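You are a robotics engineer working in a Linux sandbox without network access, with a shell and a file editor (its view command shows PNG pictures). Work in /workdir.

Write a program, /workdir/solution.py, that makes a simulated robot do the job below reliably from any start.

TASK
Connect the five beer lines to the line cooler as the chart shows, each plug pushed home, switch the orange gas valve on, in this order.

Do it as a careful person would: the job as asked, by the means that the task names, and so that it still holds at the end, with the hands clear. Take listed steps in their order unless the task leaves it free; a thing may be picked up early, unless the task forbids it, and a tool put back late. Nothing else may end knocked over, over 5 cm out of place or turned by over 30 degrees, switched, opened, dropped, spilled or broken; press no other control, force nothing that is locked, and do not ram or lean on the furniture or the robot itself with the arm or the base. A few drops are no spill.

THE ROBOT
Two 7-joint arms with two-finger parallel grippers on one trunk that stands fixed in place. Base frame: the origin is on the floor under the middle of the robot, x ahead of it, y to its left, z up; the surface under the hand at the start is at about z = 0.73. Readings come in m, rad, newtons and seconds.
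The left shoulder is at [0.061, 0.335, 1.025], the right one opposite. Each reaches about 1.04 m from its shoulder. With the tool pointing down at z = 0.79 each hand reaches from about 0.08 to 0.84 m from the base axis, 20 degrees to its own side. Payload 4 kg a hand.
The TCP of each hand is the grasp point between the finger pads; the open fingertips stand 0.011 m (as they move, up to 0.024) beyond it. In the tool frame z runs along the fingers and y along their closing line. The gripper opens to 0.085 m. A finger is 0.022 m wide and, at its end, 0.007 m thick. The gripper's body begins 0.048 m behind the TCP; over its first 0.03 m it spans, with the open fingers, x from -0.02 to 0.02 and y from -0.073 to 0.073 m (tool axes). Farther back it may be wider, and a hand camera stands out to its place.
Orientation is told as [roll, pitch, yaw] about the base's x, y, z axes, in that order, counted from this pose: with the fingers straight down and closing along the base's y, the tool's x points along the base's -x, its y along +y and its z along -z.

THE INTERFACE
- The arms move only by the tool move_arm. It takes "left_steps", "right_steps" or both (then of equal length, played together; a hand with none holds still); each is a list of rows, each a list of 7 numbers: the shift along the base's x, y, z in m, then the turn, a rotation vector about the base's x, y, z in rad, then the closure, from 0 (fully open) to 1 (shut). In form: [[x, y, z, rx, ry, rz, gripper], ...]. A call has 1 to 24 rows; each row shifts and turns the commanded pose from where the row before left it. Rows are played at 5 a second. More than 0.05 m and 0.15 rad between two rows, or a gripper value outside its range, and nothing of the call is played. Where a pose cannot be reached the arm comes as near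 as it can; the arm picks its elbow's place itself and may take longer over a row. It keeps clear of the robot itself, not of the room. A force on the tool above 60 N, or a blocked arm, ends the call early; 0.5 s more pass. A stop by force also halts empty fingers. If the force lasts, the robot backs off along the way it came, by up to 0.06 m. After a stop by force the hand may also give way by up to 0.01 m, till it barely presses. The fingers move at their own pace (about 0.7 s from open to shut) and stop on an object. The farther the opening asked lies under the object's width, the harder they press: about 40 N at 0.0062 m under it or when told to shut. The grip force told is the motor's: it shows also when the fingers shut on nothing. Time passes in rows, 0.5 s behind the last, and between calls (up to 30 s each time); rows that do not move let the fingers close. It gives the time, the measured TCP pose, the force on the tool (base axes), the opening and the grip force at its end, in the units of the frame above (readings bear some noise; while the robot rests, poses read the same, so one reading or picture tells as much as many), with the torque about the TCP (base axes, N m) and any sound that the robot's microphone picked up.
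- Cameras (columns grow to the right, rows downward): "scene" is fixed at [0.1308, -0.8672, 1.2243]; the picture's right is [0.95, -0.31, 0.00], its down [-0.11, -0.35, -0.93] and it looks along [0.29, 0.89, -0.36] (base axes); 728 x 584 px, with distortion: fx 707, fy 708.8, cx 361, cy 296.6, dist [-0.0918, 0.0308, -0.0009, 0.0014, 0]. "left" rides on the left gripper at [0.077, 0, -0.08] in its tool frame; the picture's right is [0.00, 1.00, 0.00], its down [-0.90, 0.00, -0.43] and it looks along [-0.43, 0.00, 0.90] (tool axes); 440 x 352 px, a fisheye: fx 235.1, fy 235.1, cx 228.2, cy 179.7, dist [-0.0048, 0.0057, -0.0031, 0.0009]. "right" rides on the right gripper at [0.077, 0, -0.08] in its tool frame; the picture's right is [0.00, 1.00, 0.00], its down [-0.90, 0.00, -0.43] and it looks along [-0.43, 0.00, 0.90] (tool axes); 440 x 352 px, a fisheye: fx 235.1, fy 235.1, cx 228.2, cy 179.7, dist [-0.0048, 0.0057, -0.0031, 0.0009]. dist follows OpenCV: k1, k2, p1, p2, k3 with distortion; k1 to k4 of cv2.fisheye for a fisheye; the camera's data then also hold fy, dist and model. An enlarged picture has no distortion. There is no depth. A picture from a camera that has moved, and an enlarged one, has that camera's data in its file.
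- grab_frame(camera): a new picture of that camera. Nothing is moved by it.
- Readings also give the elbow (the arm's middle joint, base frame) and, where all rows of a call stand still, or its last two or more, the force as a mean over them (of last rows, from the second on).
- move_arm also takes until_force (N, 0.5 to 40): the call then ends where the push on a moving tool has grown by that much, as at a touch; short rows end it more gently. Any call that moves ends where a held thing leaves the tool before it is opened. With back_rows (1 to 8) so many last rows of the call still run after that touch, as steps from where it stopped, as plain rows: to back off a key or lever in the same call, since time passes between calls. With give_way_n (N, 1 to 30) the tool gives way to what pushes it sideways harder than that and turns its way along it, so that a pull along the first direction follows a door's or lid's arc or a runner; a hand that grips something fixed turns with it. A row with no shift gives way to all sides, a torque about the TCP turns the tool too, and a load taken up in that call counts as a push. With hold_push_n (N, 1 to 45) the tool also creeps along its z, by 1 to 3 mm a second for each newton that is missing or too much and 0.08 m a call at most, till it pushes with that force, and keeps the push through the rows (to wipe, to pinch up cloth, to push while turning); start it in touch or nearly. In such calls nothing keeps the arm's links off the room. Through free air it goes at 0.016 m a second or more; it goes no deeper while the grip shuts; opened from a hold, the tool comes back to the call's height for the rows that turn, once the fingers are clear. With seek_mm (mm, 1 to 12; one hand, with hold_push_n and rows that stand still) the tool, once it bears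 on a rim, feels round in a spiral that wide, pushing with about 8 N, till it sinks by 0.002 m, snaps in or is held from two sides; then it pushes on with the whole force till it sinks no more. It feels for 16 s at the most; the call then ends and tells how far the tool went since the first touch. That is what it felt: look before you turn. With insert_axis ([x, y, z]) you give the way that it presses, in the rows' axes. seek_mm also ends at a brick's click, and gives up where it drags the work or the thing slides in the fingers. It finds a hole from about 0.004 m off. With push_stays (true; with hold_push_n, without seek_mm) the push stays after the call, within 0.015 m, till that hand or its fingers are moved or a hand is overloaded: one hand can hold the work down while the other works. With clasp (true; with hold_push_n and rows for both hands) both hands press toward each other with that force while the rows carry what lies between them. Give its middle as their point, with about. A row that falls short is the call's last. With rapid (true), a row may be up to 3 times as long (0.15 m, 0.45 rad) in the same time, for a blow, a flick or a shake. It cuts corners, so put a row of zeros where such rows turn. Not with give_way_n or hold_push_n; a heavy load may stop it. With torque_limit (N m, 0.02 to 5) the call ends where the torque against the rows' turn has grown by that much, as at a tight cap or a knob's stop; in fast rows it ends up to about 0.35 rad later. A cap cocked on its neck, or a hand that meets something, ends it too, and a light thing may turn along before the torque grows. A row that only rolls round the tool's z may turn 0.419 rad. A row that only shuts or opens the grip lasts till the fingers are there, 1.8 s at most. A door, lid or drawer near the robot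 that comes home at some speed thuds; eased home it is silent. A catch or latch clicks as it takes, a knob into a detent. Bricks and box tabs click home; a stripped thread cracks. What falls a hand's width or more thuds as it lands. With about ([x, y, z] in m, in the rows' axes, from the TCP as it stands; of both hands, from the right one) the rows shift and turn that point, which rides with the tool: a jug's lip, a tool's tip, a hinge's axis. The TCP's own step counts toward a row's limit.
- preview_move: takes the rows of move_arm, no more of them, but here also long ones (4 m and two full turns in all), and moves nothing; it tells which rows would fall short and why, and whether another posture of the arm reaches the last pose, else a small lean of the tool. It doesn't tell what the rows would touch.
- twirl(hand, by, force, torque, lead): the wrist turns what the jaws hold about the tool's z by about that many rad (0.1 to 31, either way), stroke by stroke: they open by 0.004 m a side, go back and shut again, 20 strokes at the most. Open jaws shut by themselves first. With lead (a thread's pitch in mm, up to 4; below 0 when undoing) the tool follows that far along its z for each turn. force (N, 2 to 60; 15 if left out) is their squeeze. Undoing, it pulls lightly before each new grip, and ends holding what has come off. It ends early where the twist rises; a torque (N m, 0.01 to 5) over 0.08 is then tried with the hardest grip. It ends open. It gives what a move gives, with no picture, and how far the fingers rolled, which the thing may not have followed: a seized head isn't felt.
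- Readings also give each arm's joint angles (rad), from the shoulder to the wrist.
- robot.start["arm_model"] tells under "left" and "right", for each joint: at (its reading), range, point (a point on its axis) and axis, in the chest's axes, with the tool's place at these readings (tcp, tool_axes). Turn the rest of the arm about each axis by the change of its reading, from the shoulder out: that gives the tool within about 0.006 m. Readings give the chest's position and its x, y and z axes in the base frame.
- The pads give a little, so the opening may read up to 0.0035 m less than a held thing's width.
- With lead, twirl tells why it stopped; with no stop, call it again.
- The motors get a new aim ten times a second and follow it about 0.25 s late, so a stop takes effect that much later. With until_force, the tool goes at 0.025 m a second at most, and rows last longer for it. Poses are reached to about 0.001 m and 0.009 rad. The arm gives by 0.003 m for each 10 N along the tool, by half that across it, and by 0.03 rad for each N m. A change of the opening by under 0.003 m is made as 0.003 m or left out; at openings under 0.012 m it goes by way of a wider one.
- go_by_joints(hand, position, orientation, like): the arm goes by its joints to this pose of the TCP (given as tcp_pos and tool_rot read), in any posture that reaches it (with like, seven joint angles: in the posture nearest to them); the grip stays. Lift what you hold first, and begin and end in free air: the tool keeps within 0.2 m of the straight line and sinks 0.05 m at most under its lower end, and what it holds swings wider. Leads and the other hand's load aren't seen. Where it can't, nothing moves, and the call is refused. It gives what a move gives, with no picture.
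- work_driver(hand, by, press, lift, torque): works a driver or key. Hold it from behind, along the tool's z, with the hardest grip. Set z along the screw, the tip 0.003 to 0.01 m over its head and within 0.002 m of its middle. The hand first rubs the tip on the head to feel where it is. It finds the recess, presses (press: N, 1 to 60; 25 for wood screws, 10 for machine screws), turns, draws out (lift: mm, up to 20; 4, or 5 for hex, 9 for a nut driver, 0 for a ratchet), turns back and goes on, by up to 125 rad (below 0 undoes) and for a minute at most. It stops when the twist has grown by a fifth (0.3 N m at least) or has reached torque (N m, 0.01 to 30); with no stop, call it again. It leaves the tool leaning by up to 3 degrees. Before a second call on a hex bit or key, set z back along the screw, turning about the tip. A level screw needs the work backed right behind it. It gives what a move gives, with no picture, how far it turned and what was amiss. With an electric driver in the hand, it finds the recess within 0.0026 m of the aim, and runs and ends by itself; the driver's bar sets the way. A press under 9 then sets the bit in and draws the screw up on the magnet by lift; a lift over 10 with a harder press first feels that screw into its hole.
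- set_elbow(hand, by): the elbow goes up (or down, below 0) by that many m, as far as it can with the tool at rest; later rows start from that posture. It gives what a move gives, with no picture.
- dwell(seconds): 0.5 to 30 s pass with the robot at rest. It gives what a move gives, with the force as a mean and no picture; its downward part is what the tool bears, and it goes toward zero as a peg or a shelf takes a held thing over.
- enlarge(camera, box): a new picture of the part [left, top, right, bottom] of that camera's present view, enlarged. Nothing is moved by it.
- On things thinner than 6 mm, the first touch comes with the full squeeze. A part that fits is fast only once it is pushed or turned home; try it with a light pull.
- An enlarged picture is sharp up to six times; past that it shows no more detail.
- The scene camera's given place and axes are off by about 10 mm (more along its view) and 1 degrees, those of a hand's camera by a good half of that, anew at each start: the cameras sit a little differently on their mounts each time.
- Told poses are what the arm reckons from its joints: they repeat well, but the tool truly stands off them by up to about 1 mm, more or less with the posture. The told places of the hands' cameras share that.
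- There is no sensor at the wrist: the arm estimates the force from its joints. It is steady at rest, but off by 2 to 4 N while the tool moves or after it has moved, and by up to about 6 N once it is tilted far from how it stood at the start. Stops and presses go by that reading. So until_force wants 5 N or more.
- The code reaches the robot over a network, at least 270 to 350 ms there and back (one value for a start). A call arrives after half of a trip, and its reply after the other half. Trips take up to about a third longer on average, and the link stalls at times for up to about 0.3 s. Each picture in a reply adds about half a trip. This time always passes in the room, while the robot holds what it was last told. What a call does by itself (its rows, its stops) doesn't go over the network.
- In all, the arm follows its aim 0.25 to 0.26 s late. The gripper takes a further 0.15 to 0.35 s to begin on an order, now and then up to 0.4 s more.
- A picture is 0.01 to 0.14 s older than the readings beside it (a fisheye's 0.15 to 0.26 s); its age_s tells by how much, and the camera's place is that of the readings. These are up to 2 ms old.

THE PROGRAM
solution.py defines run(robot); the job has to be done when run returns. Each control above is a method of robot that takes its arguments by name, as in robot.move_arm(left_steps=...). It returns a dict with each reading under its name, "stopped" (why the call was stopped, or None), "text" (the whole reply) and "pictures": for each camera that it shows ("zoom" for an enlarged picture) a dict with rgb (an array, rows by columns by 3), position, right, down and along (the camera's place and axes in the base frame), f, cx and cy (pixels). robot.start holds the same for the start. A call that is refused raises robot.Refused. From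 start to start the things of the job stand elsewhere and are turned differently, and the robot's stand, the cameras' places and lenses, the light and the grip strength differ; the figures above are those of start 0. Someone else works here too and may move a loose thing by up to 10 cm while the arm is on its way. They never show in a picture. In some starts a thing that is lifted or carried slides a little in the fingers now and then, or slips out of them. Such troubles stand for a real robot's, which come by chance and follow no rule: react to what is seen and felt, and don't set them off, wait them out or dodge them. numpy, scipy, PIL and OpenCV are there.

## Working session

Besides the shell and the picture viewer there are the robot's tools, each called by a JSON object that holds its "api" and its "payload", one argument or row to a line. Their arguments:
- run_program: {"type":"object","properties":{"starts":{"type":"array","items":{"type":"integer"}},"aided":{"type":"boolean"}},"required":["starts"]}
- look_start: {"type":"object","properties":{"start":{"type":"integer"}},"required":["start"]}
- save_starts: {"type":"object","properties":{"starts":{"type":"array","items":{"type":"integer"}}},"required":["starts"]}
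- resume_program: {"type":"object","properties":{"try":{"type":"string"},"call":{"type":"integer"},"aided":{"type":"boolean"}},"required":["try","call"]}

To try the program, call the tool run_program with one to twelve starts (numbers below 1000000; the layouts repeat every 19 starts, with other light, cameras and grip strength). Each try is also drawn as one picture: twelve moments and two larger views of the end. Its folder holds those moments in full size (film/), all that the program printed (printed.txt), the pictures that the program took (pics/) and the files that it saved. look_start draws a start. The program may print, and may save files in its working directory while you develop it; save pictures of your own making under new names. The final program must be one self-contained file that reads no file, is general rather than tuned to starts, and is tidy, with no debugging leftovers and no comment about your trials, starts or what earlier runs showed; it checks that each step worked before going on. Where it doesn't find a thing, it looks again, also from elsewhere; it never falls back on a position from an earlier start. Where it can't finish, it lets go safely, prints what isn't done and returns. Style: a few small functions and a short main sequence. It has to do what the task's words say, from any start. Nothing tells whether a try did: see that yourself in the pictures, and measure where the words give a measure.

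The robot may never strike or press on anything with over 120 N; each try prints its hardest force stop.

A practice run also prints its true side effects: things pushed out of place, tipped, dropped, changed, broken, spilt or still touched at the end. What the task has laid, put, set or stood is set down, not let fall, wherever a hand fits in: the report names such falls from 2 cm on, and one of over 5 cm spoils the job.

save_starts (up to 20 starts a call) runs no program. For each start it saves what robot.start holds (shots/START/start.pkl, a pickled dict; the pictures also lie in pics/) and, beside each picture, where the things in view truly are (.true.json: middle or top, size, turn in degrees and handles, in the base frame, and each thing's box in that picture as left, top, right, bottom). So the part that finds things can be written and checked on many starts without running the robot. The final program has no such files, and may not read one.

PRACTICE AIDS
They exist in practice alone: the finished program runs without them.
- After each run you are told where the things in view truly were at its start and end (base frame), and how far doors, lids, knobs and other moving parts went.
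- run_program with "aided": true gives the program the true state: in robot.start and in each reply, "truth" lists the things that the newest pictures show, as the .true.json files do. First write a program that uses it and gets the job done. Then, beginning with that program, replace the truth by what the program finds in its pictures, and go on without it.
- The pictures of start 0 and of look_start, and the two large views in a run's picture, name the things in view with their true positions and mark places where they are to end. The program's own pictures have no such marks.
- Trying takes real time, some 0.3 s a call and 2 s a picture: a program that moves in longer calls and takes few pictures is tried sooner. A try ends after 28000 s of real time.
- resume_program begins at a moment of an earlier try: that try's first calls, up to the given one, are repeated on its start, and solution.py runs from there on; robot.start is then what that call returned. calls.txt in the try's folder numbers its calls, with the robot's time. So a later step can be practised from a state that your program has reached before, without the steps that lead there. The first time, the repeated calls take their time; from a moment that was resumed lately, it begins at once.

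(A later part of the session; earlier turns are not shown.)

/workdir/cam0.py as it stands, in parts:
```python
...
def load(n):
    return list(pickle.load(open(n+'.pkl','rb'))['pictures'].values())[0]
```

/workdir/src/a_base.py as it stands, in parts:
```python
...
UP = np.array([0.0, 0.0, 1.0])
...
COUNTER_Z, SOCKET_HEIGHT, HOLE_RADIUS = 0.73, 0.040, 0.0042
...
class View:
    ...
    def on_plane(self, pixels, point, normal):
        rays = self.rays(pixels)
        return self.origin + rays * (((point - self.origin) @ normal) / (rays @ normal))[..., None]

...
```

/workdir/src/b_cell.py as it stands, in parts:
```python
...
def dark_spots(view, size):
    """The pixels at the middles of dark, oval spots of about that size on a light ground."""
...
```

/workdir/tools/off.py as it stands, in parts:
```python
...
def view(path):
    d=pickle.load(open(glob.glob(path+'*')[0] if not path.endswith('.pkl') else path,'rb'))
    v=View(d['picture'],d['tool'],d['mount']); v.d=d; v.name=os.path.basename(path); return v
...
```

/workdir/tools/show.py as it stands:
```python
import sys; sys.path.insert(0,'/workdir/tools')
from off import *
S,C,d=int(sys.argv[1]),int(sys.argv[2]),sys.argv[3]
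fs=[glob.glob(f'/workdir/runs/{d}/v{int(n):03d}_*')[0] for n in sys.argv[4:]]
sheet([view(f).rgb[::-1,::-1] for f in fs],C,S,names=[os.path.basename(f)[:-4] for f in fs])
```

```bash
cd /workdir; cut -c1-260 runs/010_start0/printed.txt | head -230; python3 tools/show.py 450 3 010_start8 1 2 3 4 5
```

```text
   m1 3.8 rearrange l n0 [0.3812 0.1759 1.0244] [-0.  0. -0.] e [ 0.7  0.5 -0.3] F [ 1.9  1.9 -0.6] 0.0852 sw 0.72 [-0.5  0.5 -1.5  1.7  0.6  1.4  2.1]  
   m2 5.9 rearrange r n0 [ 0.3764 -0.1735  1.0242] [-0. -0.  0.] e [ 0.4  0.  -0.5] F [-1.1 -0.8  0.1] 0.0852 sw 0.73 [-0.5  0.5 -1.5  1.8  0.6  1.4  2.1]  
   m3 8.0 find_row l n6 [0.3696 0.1592 0.9608] [-0.   -0.    0.42] e [-0.4 -0.8  0.8] F [0.8 0.7 0.7] 0.0852 sw 0.3   
  PIC v001_find_row call 4
   m5 10.7 find_row r n6 [ 0.3692 -0.1597  0.9604] [0.   0.   0.42] e [-0.8  0.3  0.4] F [-2.8 -0.9 -0.5] 0.0852 sw 0.33   
  PIC v002_find_row call 6
   m7 14.0 survey_row r n9 [ 0.5162 -0.145   0.8974] [0.01 0.   0.29] e [ 0.7 -0.1  0.2] F [-1.5 -0.8  1.1] 0.0852 sw 0.67   
  PIC v003_survey_row call 8
   m9 17.0 survey_row r n8 [ 0.5084 -0.1968  0.8786] [0.02 0.46 0.41] e [-0.1 -0.2  0.2] F [-2.1 -0.8 -1. ] 0.0852 sw 0.69   
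  PIC v004_survey_row call 10
   m11 20.4 survey_row r n10 [ 0.5121 -0.187   0.8868] [0.51 0.   0.45] e [-0.1  0.3  0.4] F [-2.1  0.3 -0.8] 0.0852 sw 0.75   
  PIC v005_survey_row call 12
   m13 24.4 survey_row r n9 [ 0.4735 -0.1512  0.8587] [0.02 0.   0.75] e [-0.2  0.5 -0.6] F [-1.2 -0.8  0.3] 0.0852 sw 0.73   
  PIC v006_survey_row call 14
   m15 28.5 find_valve r n11 [ 0.3977 -0.3711  0.9497] [ 0.   -0.    0.15] e [ 0.3 -0.1 -0.3] F [-2.2 -0.4 -1.1] 0.0852 sw 1.09   
  PIC v007_find_valve call 16
  spot_handle -> (array([ 0.4692, -0.3607,  0.7897]), np.float64(-1.6165426528038451))
   m17 32.8 sight_handle r n12 [ 0.5144 -0.4064  0.9491] [-0.79 -0.   -0.15] e [0.2 0.1 0. ] F [-0.7  0.2  0. ] 0.0852 sw 1.01   
  PIC v008_sight_handle call 18
  spot_handle -> (array([ 0.4725, -0.3615,  0.7897]), np.float64(-1.565317309293808))
POSTS [np.float32(0.0), np.float32(0.95117176)]
  find_valve -> (Valve(pivot=array([ 0.4727, -0.3845,  0.7897]), yaw=np.float64(1.5762753442959851)), [([0.472, -0.385, 0.776], 0.0)])
   m19 36.7 survey r n11 [ 0.3756 -0.4934  1.0247] [-0.  0. -0.] e [-0.4  0.1  0. ] F [-1.3  0.2 -1.9] 0.0852 sw 1.23   
   m20 40.4 survey_row l n13 [ 0.518  -0.1498  0.8962] [ 0.01 -0.    0.3 ] e [ 0.3  0.6 -0.4] F [ 0.6  2.  -0.2] 0.0852 sw 0.8   
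  PIC v009_survey_row call 21
   m22 43.7 survey_row l n9 [ 0.5102 -0.1868  0.8864] [0.5  0.   0.45] e [-0.3 -0.4 -0.1] F [-0.3  2.1  0.6] 0.0852 sw 0.68   
  PIC v010_survey_row call 23
   m24 47.0 survey_row l n9 [ 0.4736 -0.1503  0.8598] [0.01 0.   0.75] e [0.5 0.3 0.3] F [-0.5  1.3  2.1] 0.0852 sw 0.53   
  PIC v011_survey_row call 25
   m26 50.4 survey_row l n9 [ 0.5097 -0.1149  0.8866] [-0.5   0.    0.45] e [-0.2 -0.6 -0. ] F [-0.1 -0.3  0.2] 0.0852 sw 0.81   
  PIC v012_survey_row call 27
   m28 54.3 survey_row l n12 [0.5096 0.1955 0.8973] [-0.02 -0.    0.3 ] e [0.2 0.2 0.1] F [0.7 0.6 0.1] 0.0852 sw 0.67   
  PIC v013_survey_row call 29
   m30 57.4 survey_row l n8 [0.5065 0.142  0.8788] [0.   0.45 0.4 ] e [ 0.4 -0.1 -0.6] F [ 0.5  0.3 -0.3] 0.0852 sw 0.59   
  PIC v014_survey_row call 31
   m32 60.9 survey_row l n10 [0.5098 0.1537 0.887 ] [0.5  0.   0.45] e [-0.3  0.6  0.3] F [1.4 0.5 1.2] 0.0852 sw 0.53   
  PIC v015_survey_row call 33
   m34 64.2 survey_row l n9 [0.4734 0.1894 0.8598] [ 0.   -0.    0.75] e [-0.2  0.3  0.1] F [2.1 2.  2.6] 0.0852 sw 0.52   
  PIC v016_survey_row call 35
   m36 69.2 read_chart l n11 [0.4475 0.3883 0.9995] [0.35 0.   0.61] e [ 0.9 -0.8 -0.5] F [ 1.7  0.  -1.6] 0.0852 sw -0.06   
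  PIC v017_read_chart call 37
  PIC v018_read_chart call 38
=== SOCKET green [ 0.576  -0.2107  0.7698]
   m39 75.4 find_plug l n15 [0.4635 0.0012 0.939 ] [ 1.31  0.   -0.16] e [-0.1  0.2 -0.2] F [1.  1.2 1.4] 0.0236 sw 0.44 [ 0.2  0.7 -0.7  1.5  0.3  1.1  1. ]  
  PIC v019_find_plug call 40
  find_plug -> [ 0.5091 -0.0365  0.7373] yaw 79 rise 0.0 err [-0.9 -0.6  0.3] tilt 90 of 2
   m41 79.4 close_in l n9 [ 0.5024 -0.0712  0.8269] [ 1.37 -0.    0.35] e [-0.1 -0.6  0.1] F [1.8 2.3 1.1] 0.0236 sw 0.35 [ 0.7  1.1 -0.4  0.9  0.6  1.5  0.7]  
  PIC v020_close_in call 42
  close_in -> [ 0.5093 -0.0365  0.7373] yaw 79 rise -0.7 err [-0.7 -0.6  0.3] tilt 90 grasp [1.38 0.   0.34] True
   m43 82.4 seize l n4 [ 0.5063 -0.0542  0.7842] [1.38 0.   0.34] e [ 0.5  0.6 -0.4] F [ 1.4  0.3 -0.1] 0.0236 sw 0.33   
   m44 84.9 seize l n8 [ 0.5076 -0.0455  0.7562] [1.38 0.   0.34] e [-0.1 -0.5 -0.1] F [1.  1.5 1.2] 0.0236 sw 0.33   
   m45 87.0 seize l n3 [ 0.5075 -0.0459  0.7566] [ 1.38 -0.01  0.34] e [-0.2 -0.9  0.3] F [0.3 1.6 2. ] 0.0148 sw 0.33   
  seize -> (True, (0, 0.024))
   m46 101.6 carry l n23 [ 0.5101 -0.211   0.7892] [-0.   -0.    0.35] e [-0.2 -0.3  0.2] F [0.6 0.7 0.3] 0.0148 sw 0.55 [ 0.8  1.1 -0.6  1.   1.   1.1  1.7]  
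  PIC v021_connect call 47
MISFIT 0.017
  measure_held -> [-0.0019  0.0002  0.0215] lean 0.343 d [0.7 0.2 0.2] -0.007 err [-0.8 -0.9 -0.4] tilt 91
HOLE [0.  0.5 0.3]
   m48 104.2 push_home l n1 [ 0.533  -0.2098  0.7896] [ 0.   -0.    0.35] e [ 0.   0.6 -0.1] F [ 0.1 -0.1 -0.1] 0.0148 sw 0.56   
   m49 106.1 push_home l n5 [ 0.5417 -0.2109  0.7895] [0.   0.   0.34] e [-1.3 -0.5 -0.2] F [-4.9  2.3 -0.4] 0.0148 sw 0.57   
   m50 107.2 push_home l n1 [ 0.5439 -0.2103  0.7892] [-0.   -0.    0.34] e [-3.1 -1.1 -0.4] F [-3.4  0.  -0.8] 0.0148 sw 0.57   
   m51 108.2 push_home l n1 [ 0.5465 -0.2107  0.7893] [-0.   -0.    0.34] e [-4.5 -1.6  0.1] F [-8.1  1.2  0.9] 0.0148 sw 0.57   
   m52 109.4 push_home l n1 [ 0.5479 -0.2106  0.7894] [-0.    0.    0.33] e [-7.1 -2.1 -0.3] F [-11.6   3.2   1.5] 0.0148 sw 0.58   
   m53 110.5 push_home l n1 [ 0.5504 -0.2103  0.7893] [-0.01 -0.    0.33] e [-8.6 -3.5 -1.2] F [-12.    1.7   1.3] 0.0148 sw 0.58   
   m54 111.6 push_home l n1 [ 0.5525 -0.2104  0.7895] [-0.01 -0.    0.33] e [-10.5  -4.5  -1.7] F [-13.1  -0.4   0.5] 0.0148 sw 0.58   heard: snap
PUSHED [ 0.5 -0.  -0.2] [-13.2  -0.3   0.6] True
   m55 112.8 connect l n2 [ 0.5524 -0.2104  0.7894] [-0.01 -0.    0.33] e [-0.1  0.  -0.1] F [-1.7  0.5  0.3] 0.0148 sw 0.61   
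END [ 0.2 -0.2 -0.4]
   m56 114.5 let_go l n3 [ 0.5524 -0.2105  0.7894] [-0.01 -0.    0.33] e [-0.1 -0.1 -0.1] F [-0.6  0.4  0.7] 0.0244 sw 0.6   
   m57 116.3 let_go l n4 [ 0.5356 -0.2107  0.8377] [-0.01 -0.    0.33] e [-0.7 -0.6  0.9] F [0.6 1.4 1.1] 0.0244 sw 0.6   
  PIC v022_connect call 58
HOME [ 0.4  0.5 -0. ] 0.071
=== SOCKET green [0.5765 0.0891 0.7698]
   m59 120.9 find_plug l n16 [0.5063 0.0282 0.9464] [ 1.3  -0.   -0.15] e [ 0.8 -0.3 -0.3] F [ 0.4  1.5 -0.3] 0.0244 sw 0.49 [ 0.1  0.7 -0.7  1.4  0.3  1.2  1. ]  
  PIC v023_find_plug call 60
  find_plug -> [ 0.4675 -0.0298  0.7373] yaw 82 rise 0.0 err [-0.7 -0.9 -0.7] tilt 92 of 1
   m61 124.9 close_in l n9 [ 0.4619 -0.0638  0.8267] [1.42 0.   0.35] e [-0.6  0.3 -0.1] F [2.  2.2 0.2] 0.0244 sw 0.37 [ 0.7  1.  -0.4  1.   0.6  1.4  0.5]  
  PIC v024_close_in call 62
  close_in -> [ 0.4673 -0.0297  0.7374] yaw 82 rise 0.5 err [-1.  -0.8 -0.6] tilt 92 grasp [1.43 0.   0.36] True
   m63 127.7 seize l n4 [ 0.4649 -0.0492  0.7843] [1.42 0.   0.36] e [ 0.5  0.  -0.2] F [ 0.6  0.4 -0.4] 0.0244 sw 0.35   
   m64 130.1 seize l n8 [ 0.4658 -0.039   0.7562] [1.43 0.   0.36] e [-0.2 -0.2 -0.2] F [1.6 1.2 0.9] 0.0244 sw 0.35   
   m65 132.0 seize l n3 [ 0.4656 -0.0392  0.7565] [1.42 0.   0.36] e [-0.4 -0.4  0.1] F [1.4 1.1 1. ] 0.0148 sw 0.35   
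  seize -> (True, (0, 0.024))
   m66 144.0 carry l n22 [0.5112 0.0898 0.7889] [ 0.   -0.    0.35] e [ 0.2  0.7 -0.2] F [ 0.5  0.7 -0.4] 0.0148 sw 0.38 [ 0.2  0.8 -0.5  1.9  1.3  0.6  1.4]  
  PIC v025_connect call 67
MISFIT 0.018
  measure_held -> [-0.002  -0.0001  0.0211] lean 0.330 d [ 0.3 -0.1 -0.2] -0.022 err [ 0.2 -0.3 -1.2] tilt 92
HOLE [0.  0.4 0.3]
   m68 146.4 push_home l n1 [0.5327 0.0894 0.7891] [0.   0.   0.33] e [-1.1 -0.2 -0.3] F [-0.9  1.9  2.1] 0.0148 sw 0.41   
   m69 148.3 push_home l n5 [0.542  0.0891 0.7887] [-0.    0.    0.33] e [-1.8 -0.5 -0.7] F [-2.4  1.5 -0.6] 0.0148 sw 0.43   
   m70 149.4 push_home l n1 [0.5466 0.0891 0.7885] [0.   0.   0.33] e [-1.2 -0.3  0.4] F [-3.1  3.9  0.8] 0.0148 sw 0.43   
   m71 150.5 push_home l n1 [0.5482 0.0891 0.7886] [0.   0.   0.33] e [-3.6 -1.3  1.2] F [-7.8  3.6  2.9] 0.0148 sw 0.43   
   m72 151.6 push_home l n1 [0.5514 0.0892 0.7886] [-0.    0.    0.33] e [-4.4 -2.1  0.8] F [-9.8  2.2  3.9] 0.0148 sw 0.44   
   m73 152.7 push_home l n1 [0.5532 0.0892 0.7887] [-0.    0.    0.32] e [-6.6 -2.2 -0. ] F [-12.4   2.3   3.4] 0.0148 sw 0.45   heard: snap
PUSHED [ 0.4 -0.4 -0.7] [-11.5   0.4   1.3] True
   m74 153.9 connect l n2 [0.5531 0.089  0.7887] [-0.    0.    0.32] e [-0.1 -0.2  0. ] F [-1.4  4.8  0.3] 0.0148 sw 0.44   
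END [ 0.2 -0.5 -0.8]
   m75 156.0 let_go l n3 [0.553  0.0883 0.7887] [-0.01  0.    0.32] e [-0.2 -0.9  0. ] F [0.1 2.4 1.6] 0.0244 sw 0.44   
   m76 157.6 let_go l n4 [0.5361 0.0886 0.836 ] [-0.01  0.    0.32] e [-1.3 -0.5 -0.1] F [1.4 0.8 1.7] 0.0244 sw 0.45   
  PIC v026_connect call 77
HOME [ 0.2  0.3 -0. ] 0.035
=== SOCKET red [ 0.5761 -0.0907  0.7698]
   m78 162.3 find_plug l n16 [ 0.4078 -0.0627  0.9467] [ 1.3   0.   -0.15] e [ 0.  -0.5 -0. ] F [1.3 1.1 0.4] 0.0244 sw 0.42 [ 0.4  0.6 -0.7  1.4  0.3  1.1  0.8]  
  PIC v027_find_plug call 79
  find_plug -> [ 0.3711 -0.0901  0.7373] yaw 49 rise 0.0 err [-0.6 -0.3 -0.7] tilt 90 of 1
   m80 166.5 close_in l n10 [ 0.349  -0.1159  0.8272] [ 0.85 -0.    0.35] e [0.8 0.2 0.4] F [ 0.5  2.1 -1.5] 0.0244 sw 0.38 [ 0.9  0.9 -0.5  1.3  0.7  1.3  0.7]  
  PIC v028_close_in call 81
  close_in -> [ 0.371  -0.0902  0.7373] yaw 48 rise -0.2 err [-0.7 -0.4 -0.7] tilt 90 grasp [0.85 0.   0.35] True
   m82 169.4 seize l n4 [ 0.3666 -0.0952  0.7842] [0.85 0.   0.34] e [ 0.3  0.3 -0.4] F [ 0.6  2.5 -0.1] 0.0244 sw 0.4   
   m83 171.9 seize l n8 [ 0.3729 -0.0884  0.7564] [ 0.84 -0.    0.35] e [-0.2 -0.6  0. ] F [ 1.1 -0.8  2. ] 0.0244 sw 0.38   
   m84 173.3 seize l n1 [ 0.3642 -0.0974  0.7564] [ 0.84 -0.    0.35] e [-0.9 -0.6 -0.5] F [1.6 1.9 2.2] 0.0244 sw 0.39   
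   m85 175.4 seize l n3 [ 0.3643 -0.0972  0.7567] [ 0.84 -0.    0.35] e [-0.8 -0.4 -0.2] F [1.5 1.7 2.6] 0.0148 sw 0.39   
  seize -> (True, (0.012, 0.024))
   m86 186.5 carry l n18 [ 0.5102 -0.0911  0.7894] [-0.   -0.01  0.35] e [-0.1 -0.4  0.2] F [-0.5  0.5  1.5] 0.0148 sw 0.48 [ 0.6  0.9 -0.6  1.5  1.1  0.9  1.5]  
  PIC v029_connect call 87
MISFIT 0.028
  measure_held -> [-0.0028 -0.0002  0.0216] lean 0.359 d [-0.2 -0.2  0.1] 0.010 err [-0.8 -1.5  0. ] tilt 90
HOLE [0. 0. 0.]
   m88 188.9 push_home l n1 [ 0.5321 -0.0902  0.7885] [-0.    0.    0.36] e [ 0.2  0.3 -0.6] F [-0.6  2.2  1. ] 0.0148 sw 0.48   
   m89 190.8 push_home l n5 [ 0.5407 -0.0909  0.7886] [-0.    0.    0.36] e [-1.2 -0.4 -0.5] F [-2.1  0.7  1.3] 0.0148 sw 0.49   
   m90 191.9 push_home l n1 [ 0.5443 -0.091   0.7885] [-0.    0.01  0.36] e [-1.6  0.3 -0.7] F [-3.5  2.4  1.2] 0.0148 sw 0.5   
   m91 193.1 push_home l n1 [ 0.5462 -0.091   0.7889] [-0.    0.01  0.36] e [-3.7  0.2 -0.4] F [-7.3  5.4  3.2] 0.0148 sw 0.5   
   m92 194.2 push_home l n1 [ 0.5484 -0.0907  0.7888] [-0.01  0.01  0.35] e [-5.5 -1.1 -1.6] F [-9.1  2.9  1.6] 0.0148 sw 0.5   
   m93 195.3 push_home l n1 [ 0.5515 -0.0908  0.789 ] [-0.01  0.01  0.35] e [-6.4 -1.6 -1.7] F [-9.1  2.6 -0.2] 0.0148 sw 0.5   heard: snap
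PUSHED [ 0.6 -0.3 -0.1] [-8.5  0.4 -1.2] True
   m94 196.6 connect l n2 [ 0.5515 -0.091   0.789 ] [-0.01  0.02  0.35] e [ 0.  -0.2  0. ] F [-0.4  1.1 -0.1] 0.0148 sw 0.5   
END [ 0.4 -0.3 -0.2]
   m95 198.4 let_go l n3 [ 0.5515 -0.0909  0.7892] [-0.01  0.02  0.35] e [ 0.  -0.1  0.2] F [-0.1  1.4  0.3] 0.0244 sw 0.5   
   m96 200.2 let_go l n4 [ 0.5345 -0.0911  0.8356] [-0.01  0.02  0.35] e [ 0.1 -0.1 -0.4] F [ 1.9  1.9 -0.2] 0.0244 sw 0.5   
  PIC v030_connect call 97
HOME [ 0.1  0.2 -0. ] 0.358
=== SOCKET red [0.5765 0.1391 0.7698]
   m98 204.9 find_plug l n16 [ 0.3882 -0.029   0.9473] [ 1.3  -0.   -0.15] e [ 0.  -0.5  0.6] F [-0.9 -1.3  1.1] 0.0244 sw 0.39 [ 0.3  0.6 -0.7  1.6  0.3  1.   0.8]  
  PIC v031_find_plug call 99
  find_plug -> [ 0.5102 -0.19    0.7373] yaw -50 rise 0.0 err [-1.6 -0.8 -0.7] tilt 90 of 1
   m100 209.5 close_in l n13 [ 0.4962 -0.1991  0.8299] [ 2.27 -0.18  0.  ] e [ 0.2  0.3 -0.5] F [-0.7  0.5  0.3] 0.0244 sw 0.21 [ 0.9  1.1 -0.2  0.6  0.4  1.4 -0.2]  
  PIC v032_close_in call 101
  close_in -> [ 0.511  -0.1901  0.7373] yaw -49 rise 1.3 err [-0.8 -0.9 -0.6] tilt 90 grasp [ 2.28 -0.18 -0.02] False
   m102 212.5 seize l n4 [ 0.4862 -0.175   0.787 ] [ 2.29 -0.18 -0.03] e [-0.2  0.5  0.7] F [-0.6  2.6 -0.2] 0.0196 sw 0.18   
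   m103 215.0 seize l n8 [ 0.4919 -0.1736  0.7608] [ 2.28 -0.17 -0.03] e [ 1.  -1.1  4. ] F [1.1 1.4 4.6] 0.0192 sw 0.18   
   m104 216.9 seize l n1 [ 0.5062 -0.1909  0.7608] [ 2.28 -0.18 -0.02] e [-0.4 -0.3 -0.5] F [-0.2  1.3  0. ] 0.0196 sw 0.19   
   m105 219.0 seize l n3 [ 0.5065 -0.1909  0.7605] [ 2.28 -0.18 -0.02] e [-0.1 -0.3 -0.8] F [-0.4  1.4  0.5] 0.0148 sw 0.19   
  seize -> (True, (-0.024, 0.019))
   m106 222.2 take_plug l n7 [ 0.4588 -0.1935  0.7683] [ 2.88 -0.18 -0.02] e [ 1.1 -0.2 -0.2] F [2.5 1.4 0.2] 0.0148 sw 0.1   
   m107 223.7 take_plug l n3 [ 0.4581 -0.193   0.7604] [ 2.88 -0.18 -0.02] e [ 0.4  0.3 -0.1] F [ 2.7  2.  -0.2] 0.0148 sw 0.11   
   m108 225.6 let_go l n3 [ 0.4581 -0.194   0.7603] [ 2.88 -0.18 -0.02] e [ 0.4 -0.7 -0.2] F [ 2.3  1.8 -0.2] 0.024 sw 0.1   
   m109 227.2 let_go l n4 [ 0.4545 -0.2022  0.8093] [ 2.88 -0.18 -0.02] e [ 0.2 -0.5 -0.4] F [3.2 0.1 0.4] 0.0244 sw 0.11   
   m110 231.7 find_plug l n18 [ 0.4772 -0.1264  0.9463] [ 1.3  -0.   -0.15] e [ 0.3  0.8 -0.2] F [-0.6  0.1  0.6] 0.0244 sw 0.49 [ 0.5  0.8 -0.6  1.   0.3  1.3  0.8]  
  PIC v033_find_plug call 111
  find_plug -> [ 0.4767 -0.2187  0.7373] yaw -63 rise 0.0 err [-1.  -0.2 -0.7] tilt 90 of 1
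   m112 236.0 close_in l n11 [ 0.4677 -0.2208  0.8308] [ 2.04 -0.09 -0.  ] e [-0.6 -0.1  0.2] F [-0.6  0.4 -0.2] 0.0244 sw 0.3 [ 0.9  1.1 -0.3  0.7  0.4  1.3  0. ]  
  PIC v034_close_in call 113
  close_in -> [ 0.4767 -0.219   0.7373] yaw -64 rise 1.6 err [-1.1 -0.5 -0.5] tilt 90 grasp [ 2.03 -0.09 -0.03] False
   m114 238.8 seize l n4 [ 0.4772 -0.2285  0.7857] [ 2.03 -0.09 -0.02] e [ 0.6  0.3 -0.1] F [2.1 0.4 1.6] 0.0192 sw 0.3   
   m115 241.3 seize l n8 [ 0.4795 -0.2292  0.7561] [ 2.03 -0.09 -0.02] e [ 0.1 -0.9  0.2] F [0.5 0.8 1.1] 0.0192 sw 0.29   
   m116 242.7 seize l n1 [ 0.4742 -0.2181  0.7572] [ 2.03 -0.09 -0.02] e [ 0.1 -0.6  0.6] F [ 1.3  1.7 -1. ] 0.0192 sw 0.28   
   m117 244.8 seize l n3 [ 0.4742 -0.2183  0.7571] [ 2.03 -0.09 -0.03] e [ 0.1 -0.8  0.5] F [ 1.4  2.7 -0.7] 0.0148 sw 0.29   
  seize -> (True, (0.012, 0.019))
   m118 247.2 take_plug l n6 [ 0.448  -0.2352  0.7651] [ 2.63 -0.09 -0.03] e [-0.2 -0.4  0. ] F [ 0.7 -0.7 -0.9] 0.0148 sw 0.19   
   m119 248.7 take_plug l n3 [ 0.4479 -0.2352  0.7571] [ 2.64 -0.09 -0.03] e [-0.3 -0.4  0. ] F [ 0.6 -0.4  2.2] 0.0148 sw 0.18   
   m120 250.6 let_go l n3 [ 0.4479 -0.2353  0.7574] [ 2.64 -0.09 -0.03] e [-0.3 -0.5  0.3] F [ 0.6 -0.5  2.4] 0.0244 sw 0.18   
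   m121 252.3 let_go l n4 [ 0.4444 -0.2384  0.8072] [ 2.63 -0.09 -0.03] e [-0.3 -0.6  0.3] F [ 0.8  1.5 -0.6] 0.0244 sw 0.19   
   m122 256.4 find_plug l n16 [ 0.4674 -0.1722  0.943 ] [ 1.29  0.   -0.15] e [ 0.6 -0.3  0.1] F [0.3 1.  0.7] 0.0244 sw 0.51 [ 0.6  0.9 -0.6  0.9  0.4  1.3  0.8]  
  PIC v035_find_plug call 123
  find_plug -> [ 0.4525 -0.2387  0.7373] yaw -63 rise 0.0 err [-1.2 -0.2 -1.7] tilt 94 of 1
   m124 260.6 close_in l n11 [ 0.4444 -0.2408  0.8297] [ 2.05 -0.09 -0.  ] e [ 0.3  0.  -0.9] F [1.3 2.5 0.6] 0.0244 sw 0.3 [ 0.9  1.1 -0.3  0.7  0.4  1.4 -0. ]  
  PIC v036_close_in call 125
  close_in -> [ 0.4525 -0.239   0.7373] yaw -63 rise 2.7 err [-1.2 -0.4 -1.4] tilt 94 grasp [ 2.05  0.   -0.05] False
   m126 263.6 seize l n4 [ 0.4563 -0.2462  0.7863] [ 2.05 -0.   -0.04] e [ 0.3 -0.4  0.4] F [ 0.6 -0.9  0.5] 0.0244 sw 0.34   
   m127 266.2 seize l n8 [ 0.4558 -0.2465  0.7553] [ 2.05  0.   -0.05] e [-0.9  0.6 -0.6] F [1.6 2.9 0.6] 0.0244 sw 0.34   
   m128 267.6 seize l n1 [ 0.4511 -0.2359  0.7561] [ 2.05  0.   -0.05] e [-0.   0.5 -0.3] F [ 0.1  1.7 -0.4] 0.0244 sw 0.33   
   m129 269.7 seize l n3 [ 0.4507 -0.2362  0.7565] [ 2.05  0.   -0.05] e [-0.4  0.2  0.1] F [0.1 1.1 0.3] 0.0148 sw 0.33   
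  seize -> (True, (0.012, 0.024))
   m130 272.2 take_plug l n6 [ 0.4233 -0.2529  0.7647] [ 2.65  0.   -0.05] e [-0.2 -0.2  0.2] F [1.  2.2 0.9] 0.0148 sw 0.23   
   m131 273.7 take_plug l n3 [ 0.4231 -0.2523  0.7565] [ 2.65  0.   -0.05] e [-0.4  0.4  0. ] F [0.2 2.5 1.3] 0.0148 sw 0.23   
   m132 275.5 let_go l n3 [ 0.4231 -0.2524  0.7564] [ 2.65  0.   -0.05] e [-0.4  0.3 -0.1] F [0.3 2.3 0.9] 0.0244 sw 0.23   
   m133 277.2 let_go l n4 [ 0.4212 -0.2514  0.8067] [ 2.65  0.   -0.05] e [-0.2 -0.   0.3] F [ 1.8  1.8 -0.8] 0.0244 sw 0.23   
   m134 281.3 find_plug l n16 [ 0.442  -0.1911  0.9422] [ 1.3  -0.   -0.15] e [ 0.7  0.1 -0. ] F [ 0.3  0.7 -0.7] 0.0244 sw 0.51 [ 0.7  0.9 -0.6  0.9  0.4  1.3  0.7]  
  PIC v037_find_plug call 135
  find_plug -> [ 0.434  -0.2575  0.7373] yaw -77 rise 0.0 err [-0.9 -0.4 -0.7] tilt 90 of 1
   m136 285.1 close_in l n9 [ 0.4251 -0.2576  0.8304] [ 1.8 -0.1 -0. ] e [-0.3 -0.2 -0.2] F [ 0.2  1.9 -0.5] 0.0244 sw 0.35 [ 1.   1.1 -0.3  0.7  0.4  1.3  0.1]  
  PIC v038_close_in call 137
  close_in -> [ 0.4341 -0.2577  0.7373] yaw -77 rise 1.4 err [-0.8 -0.6 -0.6] tilt 90 grasp [ 1.79 -0.09 -0.03] False
   m138 287.9 seize l n4 [ 0.4239 -0.2317  0.7856] [ 1.79 -0.08 -0.02] e [ 0.1  0.4 -0.2] F [ 1.4  1.3 -0.4] 0.0192 sw 0.36   
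   m139 290.4 seize l n8 [ 0.4264 -0.2326  0.7562] [ 1.79 -0.09 -0.03] e [-0.2 -0.4  0.3] F [ 0.5  0.2 -0.1] 0.0192 sw 0.35   
   m140 292.2 seize l n1 [ 0.4315 -0.2565  0.7571] [ 1.79 -0.09 -0.03] e [-0.4 -0.9  0.4] F [-0.4  3.  -0.7] 0.0192 sw 0.36   
   m141 294.3 seize l n3 [ 0.4316 -0.2563  0.757 ] [ 1.79 -0.09 -0.03] e [-0.3 -0.7  0.3] F [-0.5  2.7 -0.3] 0.0148 sw 0.37   
  seize -> (True, (-0.024, 0.019))
   m142 296.8 take_plug l n6 [ 0.4562 -0.2434  0.7645] [ 2.39 -0.09 -0.03] e [-1.  -0.5 -0.5] F [ 1.3 -0.5  0. ] 0.0148 sw 0.27   
   m143 298.2 take_plug l n3 [ 0.4564 -0.2436  0.7568] [ 2.4  -0.09 -0.03] e [-0.8 -0.7 -0.2] F [-0.4 -0.6  0.1] 0.0148 sw 0.27   
   m144 300.1 let_go l n3 [ 0.4564 -0.2437  0.7569] [ 2.4  -0.09 -0.03] e [-0.8 -0.8 -0.1] F [-0.4 -0.6  0.1] 0.0244 sw 0.27   
   m145 301.7 let_go l n4 [ 0.4525 -0.2457  0.8073] [ 2.4  -0.09 -0.03] e [-0.7 -0.3  0.5] F [ 1.5  2.4 -0.2] 0.0244 sw 0.26   
   m146 305.5 find_plug l n14 [ 0.4761 -0.1807  0.9423] [ 1.3   0.   -0.15] e [ 0.6 -0.1 -0.3] F [-0.3  0.7  0. ] 0.0244 sw 0.54 [ 0.6  0.9 -0.6  0.8  0.4  1.4  0.8]  
  PIC v039_find_plug call 147
  find_plug -> [ 0.4592 -0.2447  0.7373] yaw -66 rise 0.0 err [-1.8 -0.3  0.3] tilt 90 of 1
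   m148 309.4 close_in l n10 [ 0.4507 -0.2461  0.8301] [ 1.98 -0.1   0.  ] e [-0.   0.2 -0.5] F [ 2.5  0.5 -1.2] 0.0244 sw 0.34 [ 0.9  1.2 -0.3  0.6  0.4  1.4  0. ]  
  PIC v040_close_in call 149
  close_in -> [ 0.4594 -0.2449  0.7373] yaw -66 rise 1.4 err [-1.6 -0.5  0.4] tilt 90 grasp [ 1.99 -0.09 -0.03] False
   m150 312.2 seize l n4 [ 0.4394 -0.2101  0.7862] [ 1.99 -0.08 -0.02] e [-0.2  0.6  0.4] F [0.  1.3 0.6] 0.0196 sw 0.31   
   m151 314.8 seize l n8 [ 0.4429 -0.2105  0.7557] [ 1.99 -0.09 -0.03] e [ 0.5 -0.2 -0.2] F [0.3 1.3 0.8] 0.0196 sw 0.31   
   m152 317.1 seize l n1 [ 0.4566 -0.2445  0.7558] [ 1.99 -0.09 -0.03] e [-0.2 -1.2 -0.6] F [-0.5  2.   0.3] 0.0196 sw 0.33   
   m153 319.0 seize l n3 [ 0.4567 -0.2441  0.7558] [ 1.99 -0.09 -0.03] e [-0.1 -0.8 -0.6] F [-0.4  2.2  0.1] 0.0148 sw 0.33   
  seize -> (True, (-0.036, 0.019))
   m154 321.4 take_plug l n6 [ 0.472  -0.22    0.7633] [ 2.59 -0.09 -0.03] e [ 0.3 -0.2 -0.5] F [0.4 1.1 0.2] 0.0148 sw 0.22   
   m155 322.9 take_plug l n3 [ 0.472  -0.2201  0.7558] [ 2.59 -0.09 -0.03] e [ 0.3 -0.3  0. ] F [0.6 1.4 1. ] 0.0148 sw 0.22   
   m156 324.7 let_go l n3 [ 0.472  -0.2201  0.7558] [ 2.59 -0.09 -0.03] e [ 0.3 -0.3  0. ] F [0.5 1.1 0.5] 0.0244 sw 0.22   
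   m157 326.4 let_go l n4 [ 0.4687 -0.2233  0.8055] [ 2.59 -0.09 -0.03] e [ 0.6 -0.3 -0.1] F [ 3.   0.4 -0.3] 0.0244 sw 0.22   
   m158 330.4 find_plug l n15 [ 0.4906 -0.1557  0.9416] [ 1.3   0.   -0.15] e [-0.4  1.  -0. ] F [ 1.   1.2 -0.6] 0.0244 sw 0.54 [ 0.6  0.9 -0.6  0.9  0.4  1.4  0.8]  
  PIC v041_find_plug call 159
  find_plug -> [ 0.4789 -0.2234  0.7373] yaw -61 rise 0.0 err [-0.8 -0.8 -0.7] tilt 90 of 1
   m160 334.6 close_in l n11 [ 0.4694 -0.2262  0.8297] [ 2.07 -0.09 -0.  ] e [-1.1 -0.5 -0.9] F [-0.1 -0.1 -0.9] 0.0244 sw 0.33 [ 0.9  1.1 -0.3  0.7  0.4  1.4 -0. ]  
  PIC v042_close_in call 161
  close_in -> [ 0.4789 -0.2236  0.7373] yaw -61 rise 1.2 err [-0.7 -1.  -0.6] tilt 90 grasp [ 2.07 -0.09 -0.02] False
   m162 337.4 seize l n4 [ 0.4743 -0.2229  0.7864] [ 2.07 -0.09 -0.02] e [0.7 0.1 0.6] F [1.8 1.  0.3] 0.0192 sw 0.32   
   m163 339.9 seize l n8 [ 0.4758 -0.2218  0.7559] [ 2.07 -0.09 -0.03] e [-0.5  0.5  0. ] F [1.6 1.  1.8] 0.0192 sw 0.31   
   m164 341.7 seize l n3 [ 0.4758 -0.2219  0.7559] [ 2.06 -0.09 -0.03] e [-0.5  0.4  0. ] F [2.4 1.5 1. ] 0.0148 sw 0.32   
  seize -> (True, (0, 0.019))
   m165 345.1 take_plug l n6 [ 0.425  -0.2244  0.7639] [ 2.66 -0.09 -0.03] e [-0.4 -0.4  0. ] F [ 0.8  1.3 -1.2] 0.0148 sw 0.23   
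   m166 346.5 take_plug l n3 [ 0.4245 -0.2235  0.7559] [ 2.66 -0.09 -0.03] e [-0.9  0.5  0. ] F [1.6 1.9 0.6] 0.0148 sw 0.23   
   m167 348.4 let_go l n3 [ 0.4245 -0.2236  0.7562] [ 2.66 -0.09 -0.03] e [-0.9  0.4  0.3] F [1.5 1.8 1. ] 0.0244 sw 0.23   
   m168 350.1 let_go l n4 [ 0.422  -0.227   0.8057] [ 2.66 -0.09 -0.03] e [-0.1  0.2  0. ] F [ 0.5  1.9 -1.5] 0.0244 sw 0.23   
FAILED the red line could not be connected
```

View /workdir/v/a.png

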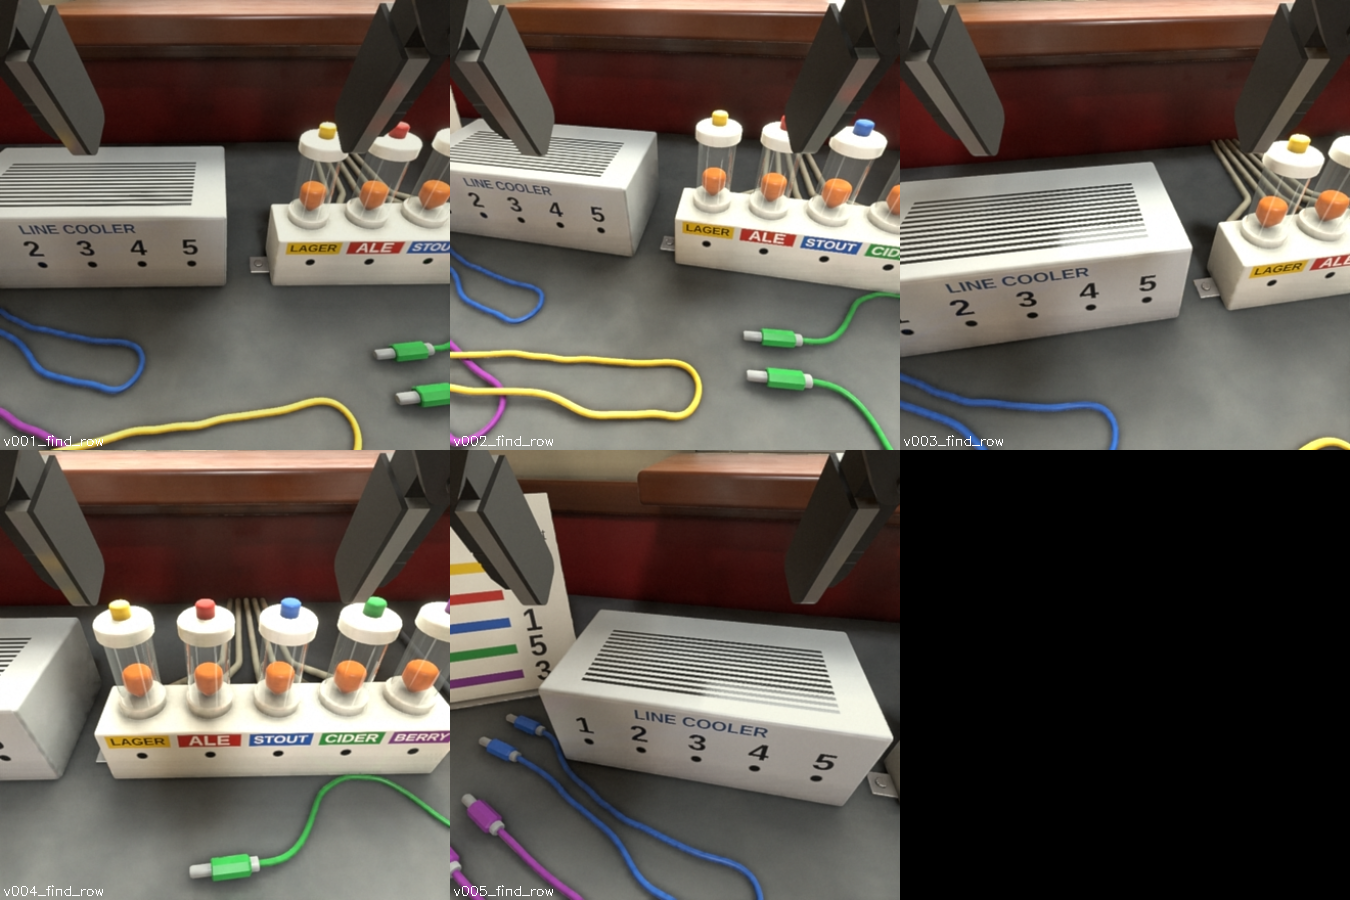

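View /workdir/runs/010_start0/film.png

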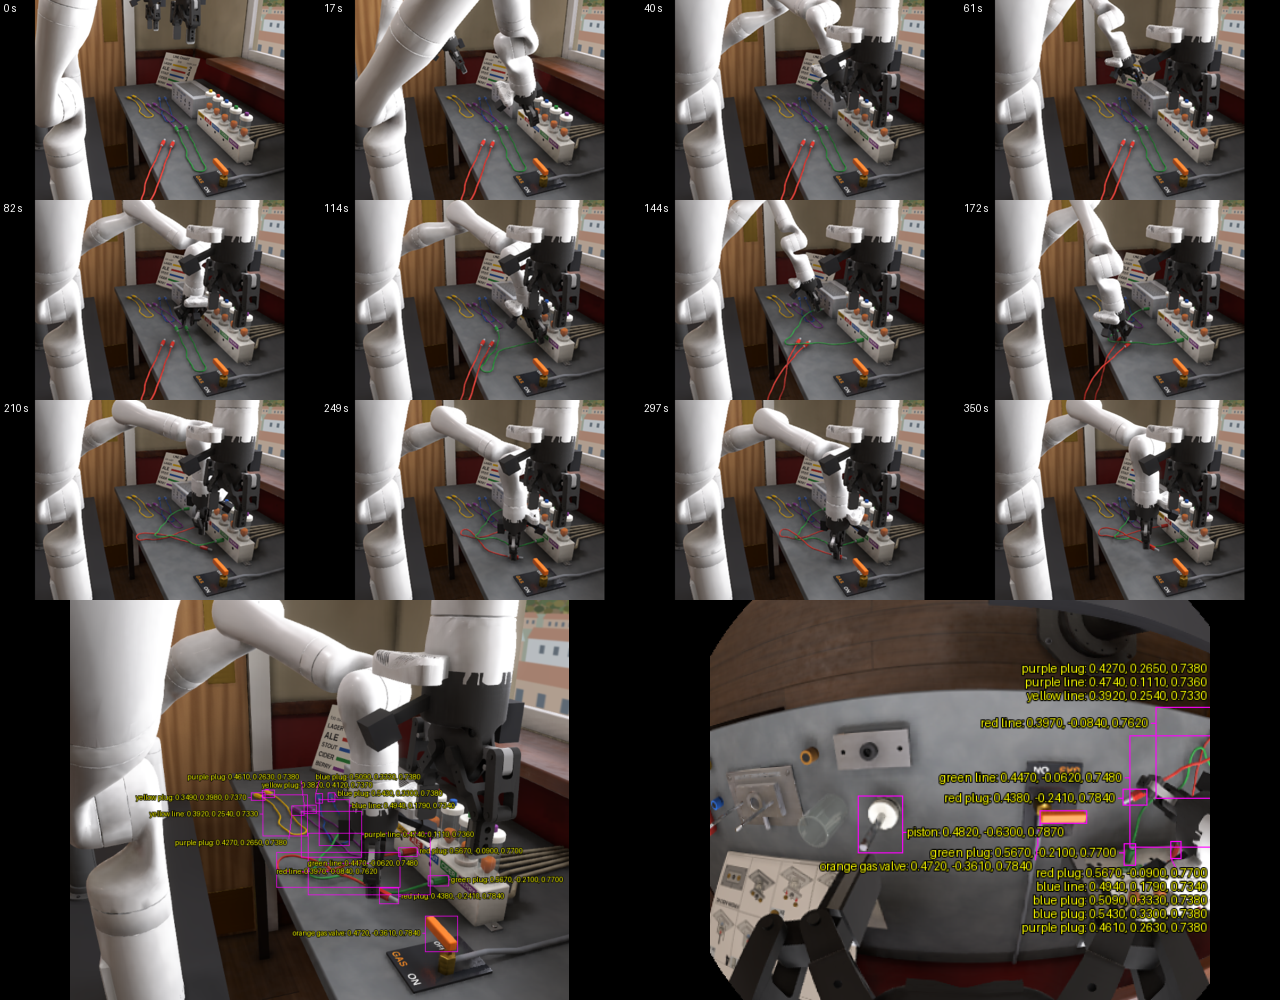

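```bash
cd /workdir; python3 - <<'E'
import sys; sys.path.insert(0,'tools')
from off import *
for n in range(1,6):
    v=view(f'runs/010_start8/v00{n}')
    for d in (0.4,0.3,0.22):
        sp=dark_spots(v,2*HOLE_RADIUS*v.focal[0]/d)
        pts=v.on_plane(sp,.77*UP,UP)
        pts=pts[(abs(pts[:,0]-.477)<.02)]
        print(n,d,v.rgb.shape,v.focal,v.origin,np.sort(pts[:,1]))
S=pickle.load(open('shots/0/start.pkl','rb')); print(S['arm_model']['left']['range'])
E
python3 tools/show.py 450 3 010_start0 23 27 30 31 32 41
```

```text
1 0.4 (440, 440, 3) [292.1 292.1] [0.2675 0.1596 1.0033] [-0.057   0.0052  0.0674  0.1916  0.2431  0.2946  0.3461]
1 0.3 (440, 440, 3) [292.1 292.1] [0.2675 0.1596 1.0033] [-0.057   0.0052  0.0674  0.1916  0.2431  0.2946  0.3461]
1 0.22 (440, 440, 3) [292.1 292.1] [0.2675 0.1596 1.0033] [-0.057   0.0052  0.0674  0.1916  0.2431  0.2946  0.3461]
2 0.4 (440, 440, 3) [292.1 292.1] [0.2383 0.0589 1.0028] [-0.116  -0.0538  0.0084  0.0705  0.1946  0.2463  0.2978  0.3494]
2 0.3 (440, 440, 3) [292.1 292.1] [0.2383 0.0589 1.0028] [-0.116  -0.0538  0.0084  0.0705  0.1946  0.2463  0.2978  0.3494]
2 0.22 (440, 440, 3) [292.1 292.1] [0.2383 0.0589 1.0028] [-0.116  -0.0538  0.0084  0.0705  0.1946  0.2463  0.2978  0.3494]
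3 0.4 (440, 440, 3) [292.1 292.1] [0.3178 0.2343 1.0022] [0.0027 0.065  0.1892 0.2408 0.2924]
3 0.3 (440, 440, 3) [292.1 292.1] [0.3178 0.2343 1.0022] [0.0027 0.065  0.1892 0.2408 0.2924 0.3439 0.3953]
3 0.22 (440, 440, 3) [292.1 292.1] [0.3178 0.2343 1.0022] [0.0027 0.065  0.1892 0.2408 0.2924 0.3439 0.3953]
4 0.4 (440, 440, 3) [292.1 292.1] [ 0.3171 -0.0002  1.0024] [-0.1756 -0.121  -0.1135 -0.0553 -0.0514  0.0106  0.0725  0.196 ]
4 0.3 (440, 440, 3) [292.1 292.1] [ 0.3171 -0.0002  1.0024] [-0.1756 -0.121  -0.1135 -0.0553 -0.0514  0.0106  0.0725  0.196 ]
4 0.22 (440, 440, 3) [292.1 292.1] [ 0.3171 -0.0002  1.0024] [-0.1756 -0.121  -0.1135 -0.0553 -0.0514  0.0106  0.0725  0.196 ]
5 0.4 (440, 440, 3) [292.1 292.1] [0.3194 0.2778 1.0029] [0.2377 0.2893 0.341  0.3925]
5 0.3 (440, 440, 3) [292.1 292.1] [0.3194 0.2778 1.0029] [0.186  0.2377 0.2893 0.341  0.3925]
5 0.22 (440, 440, 3) [292.1 292.1] [0.3194 0.2778 1.0029] [0.186  0.2377 0.2893 0.341  0.3925]
[[-3.05433, 3.05433], [-2.19911, 2.19911], [-3.05433, 3.05433], [0.03491, 2.53073], [-3.05433, 3.05433], [-2.04204, 2.04204], [-3.05433, 3.05433]]
```

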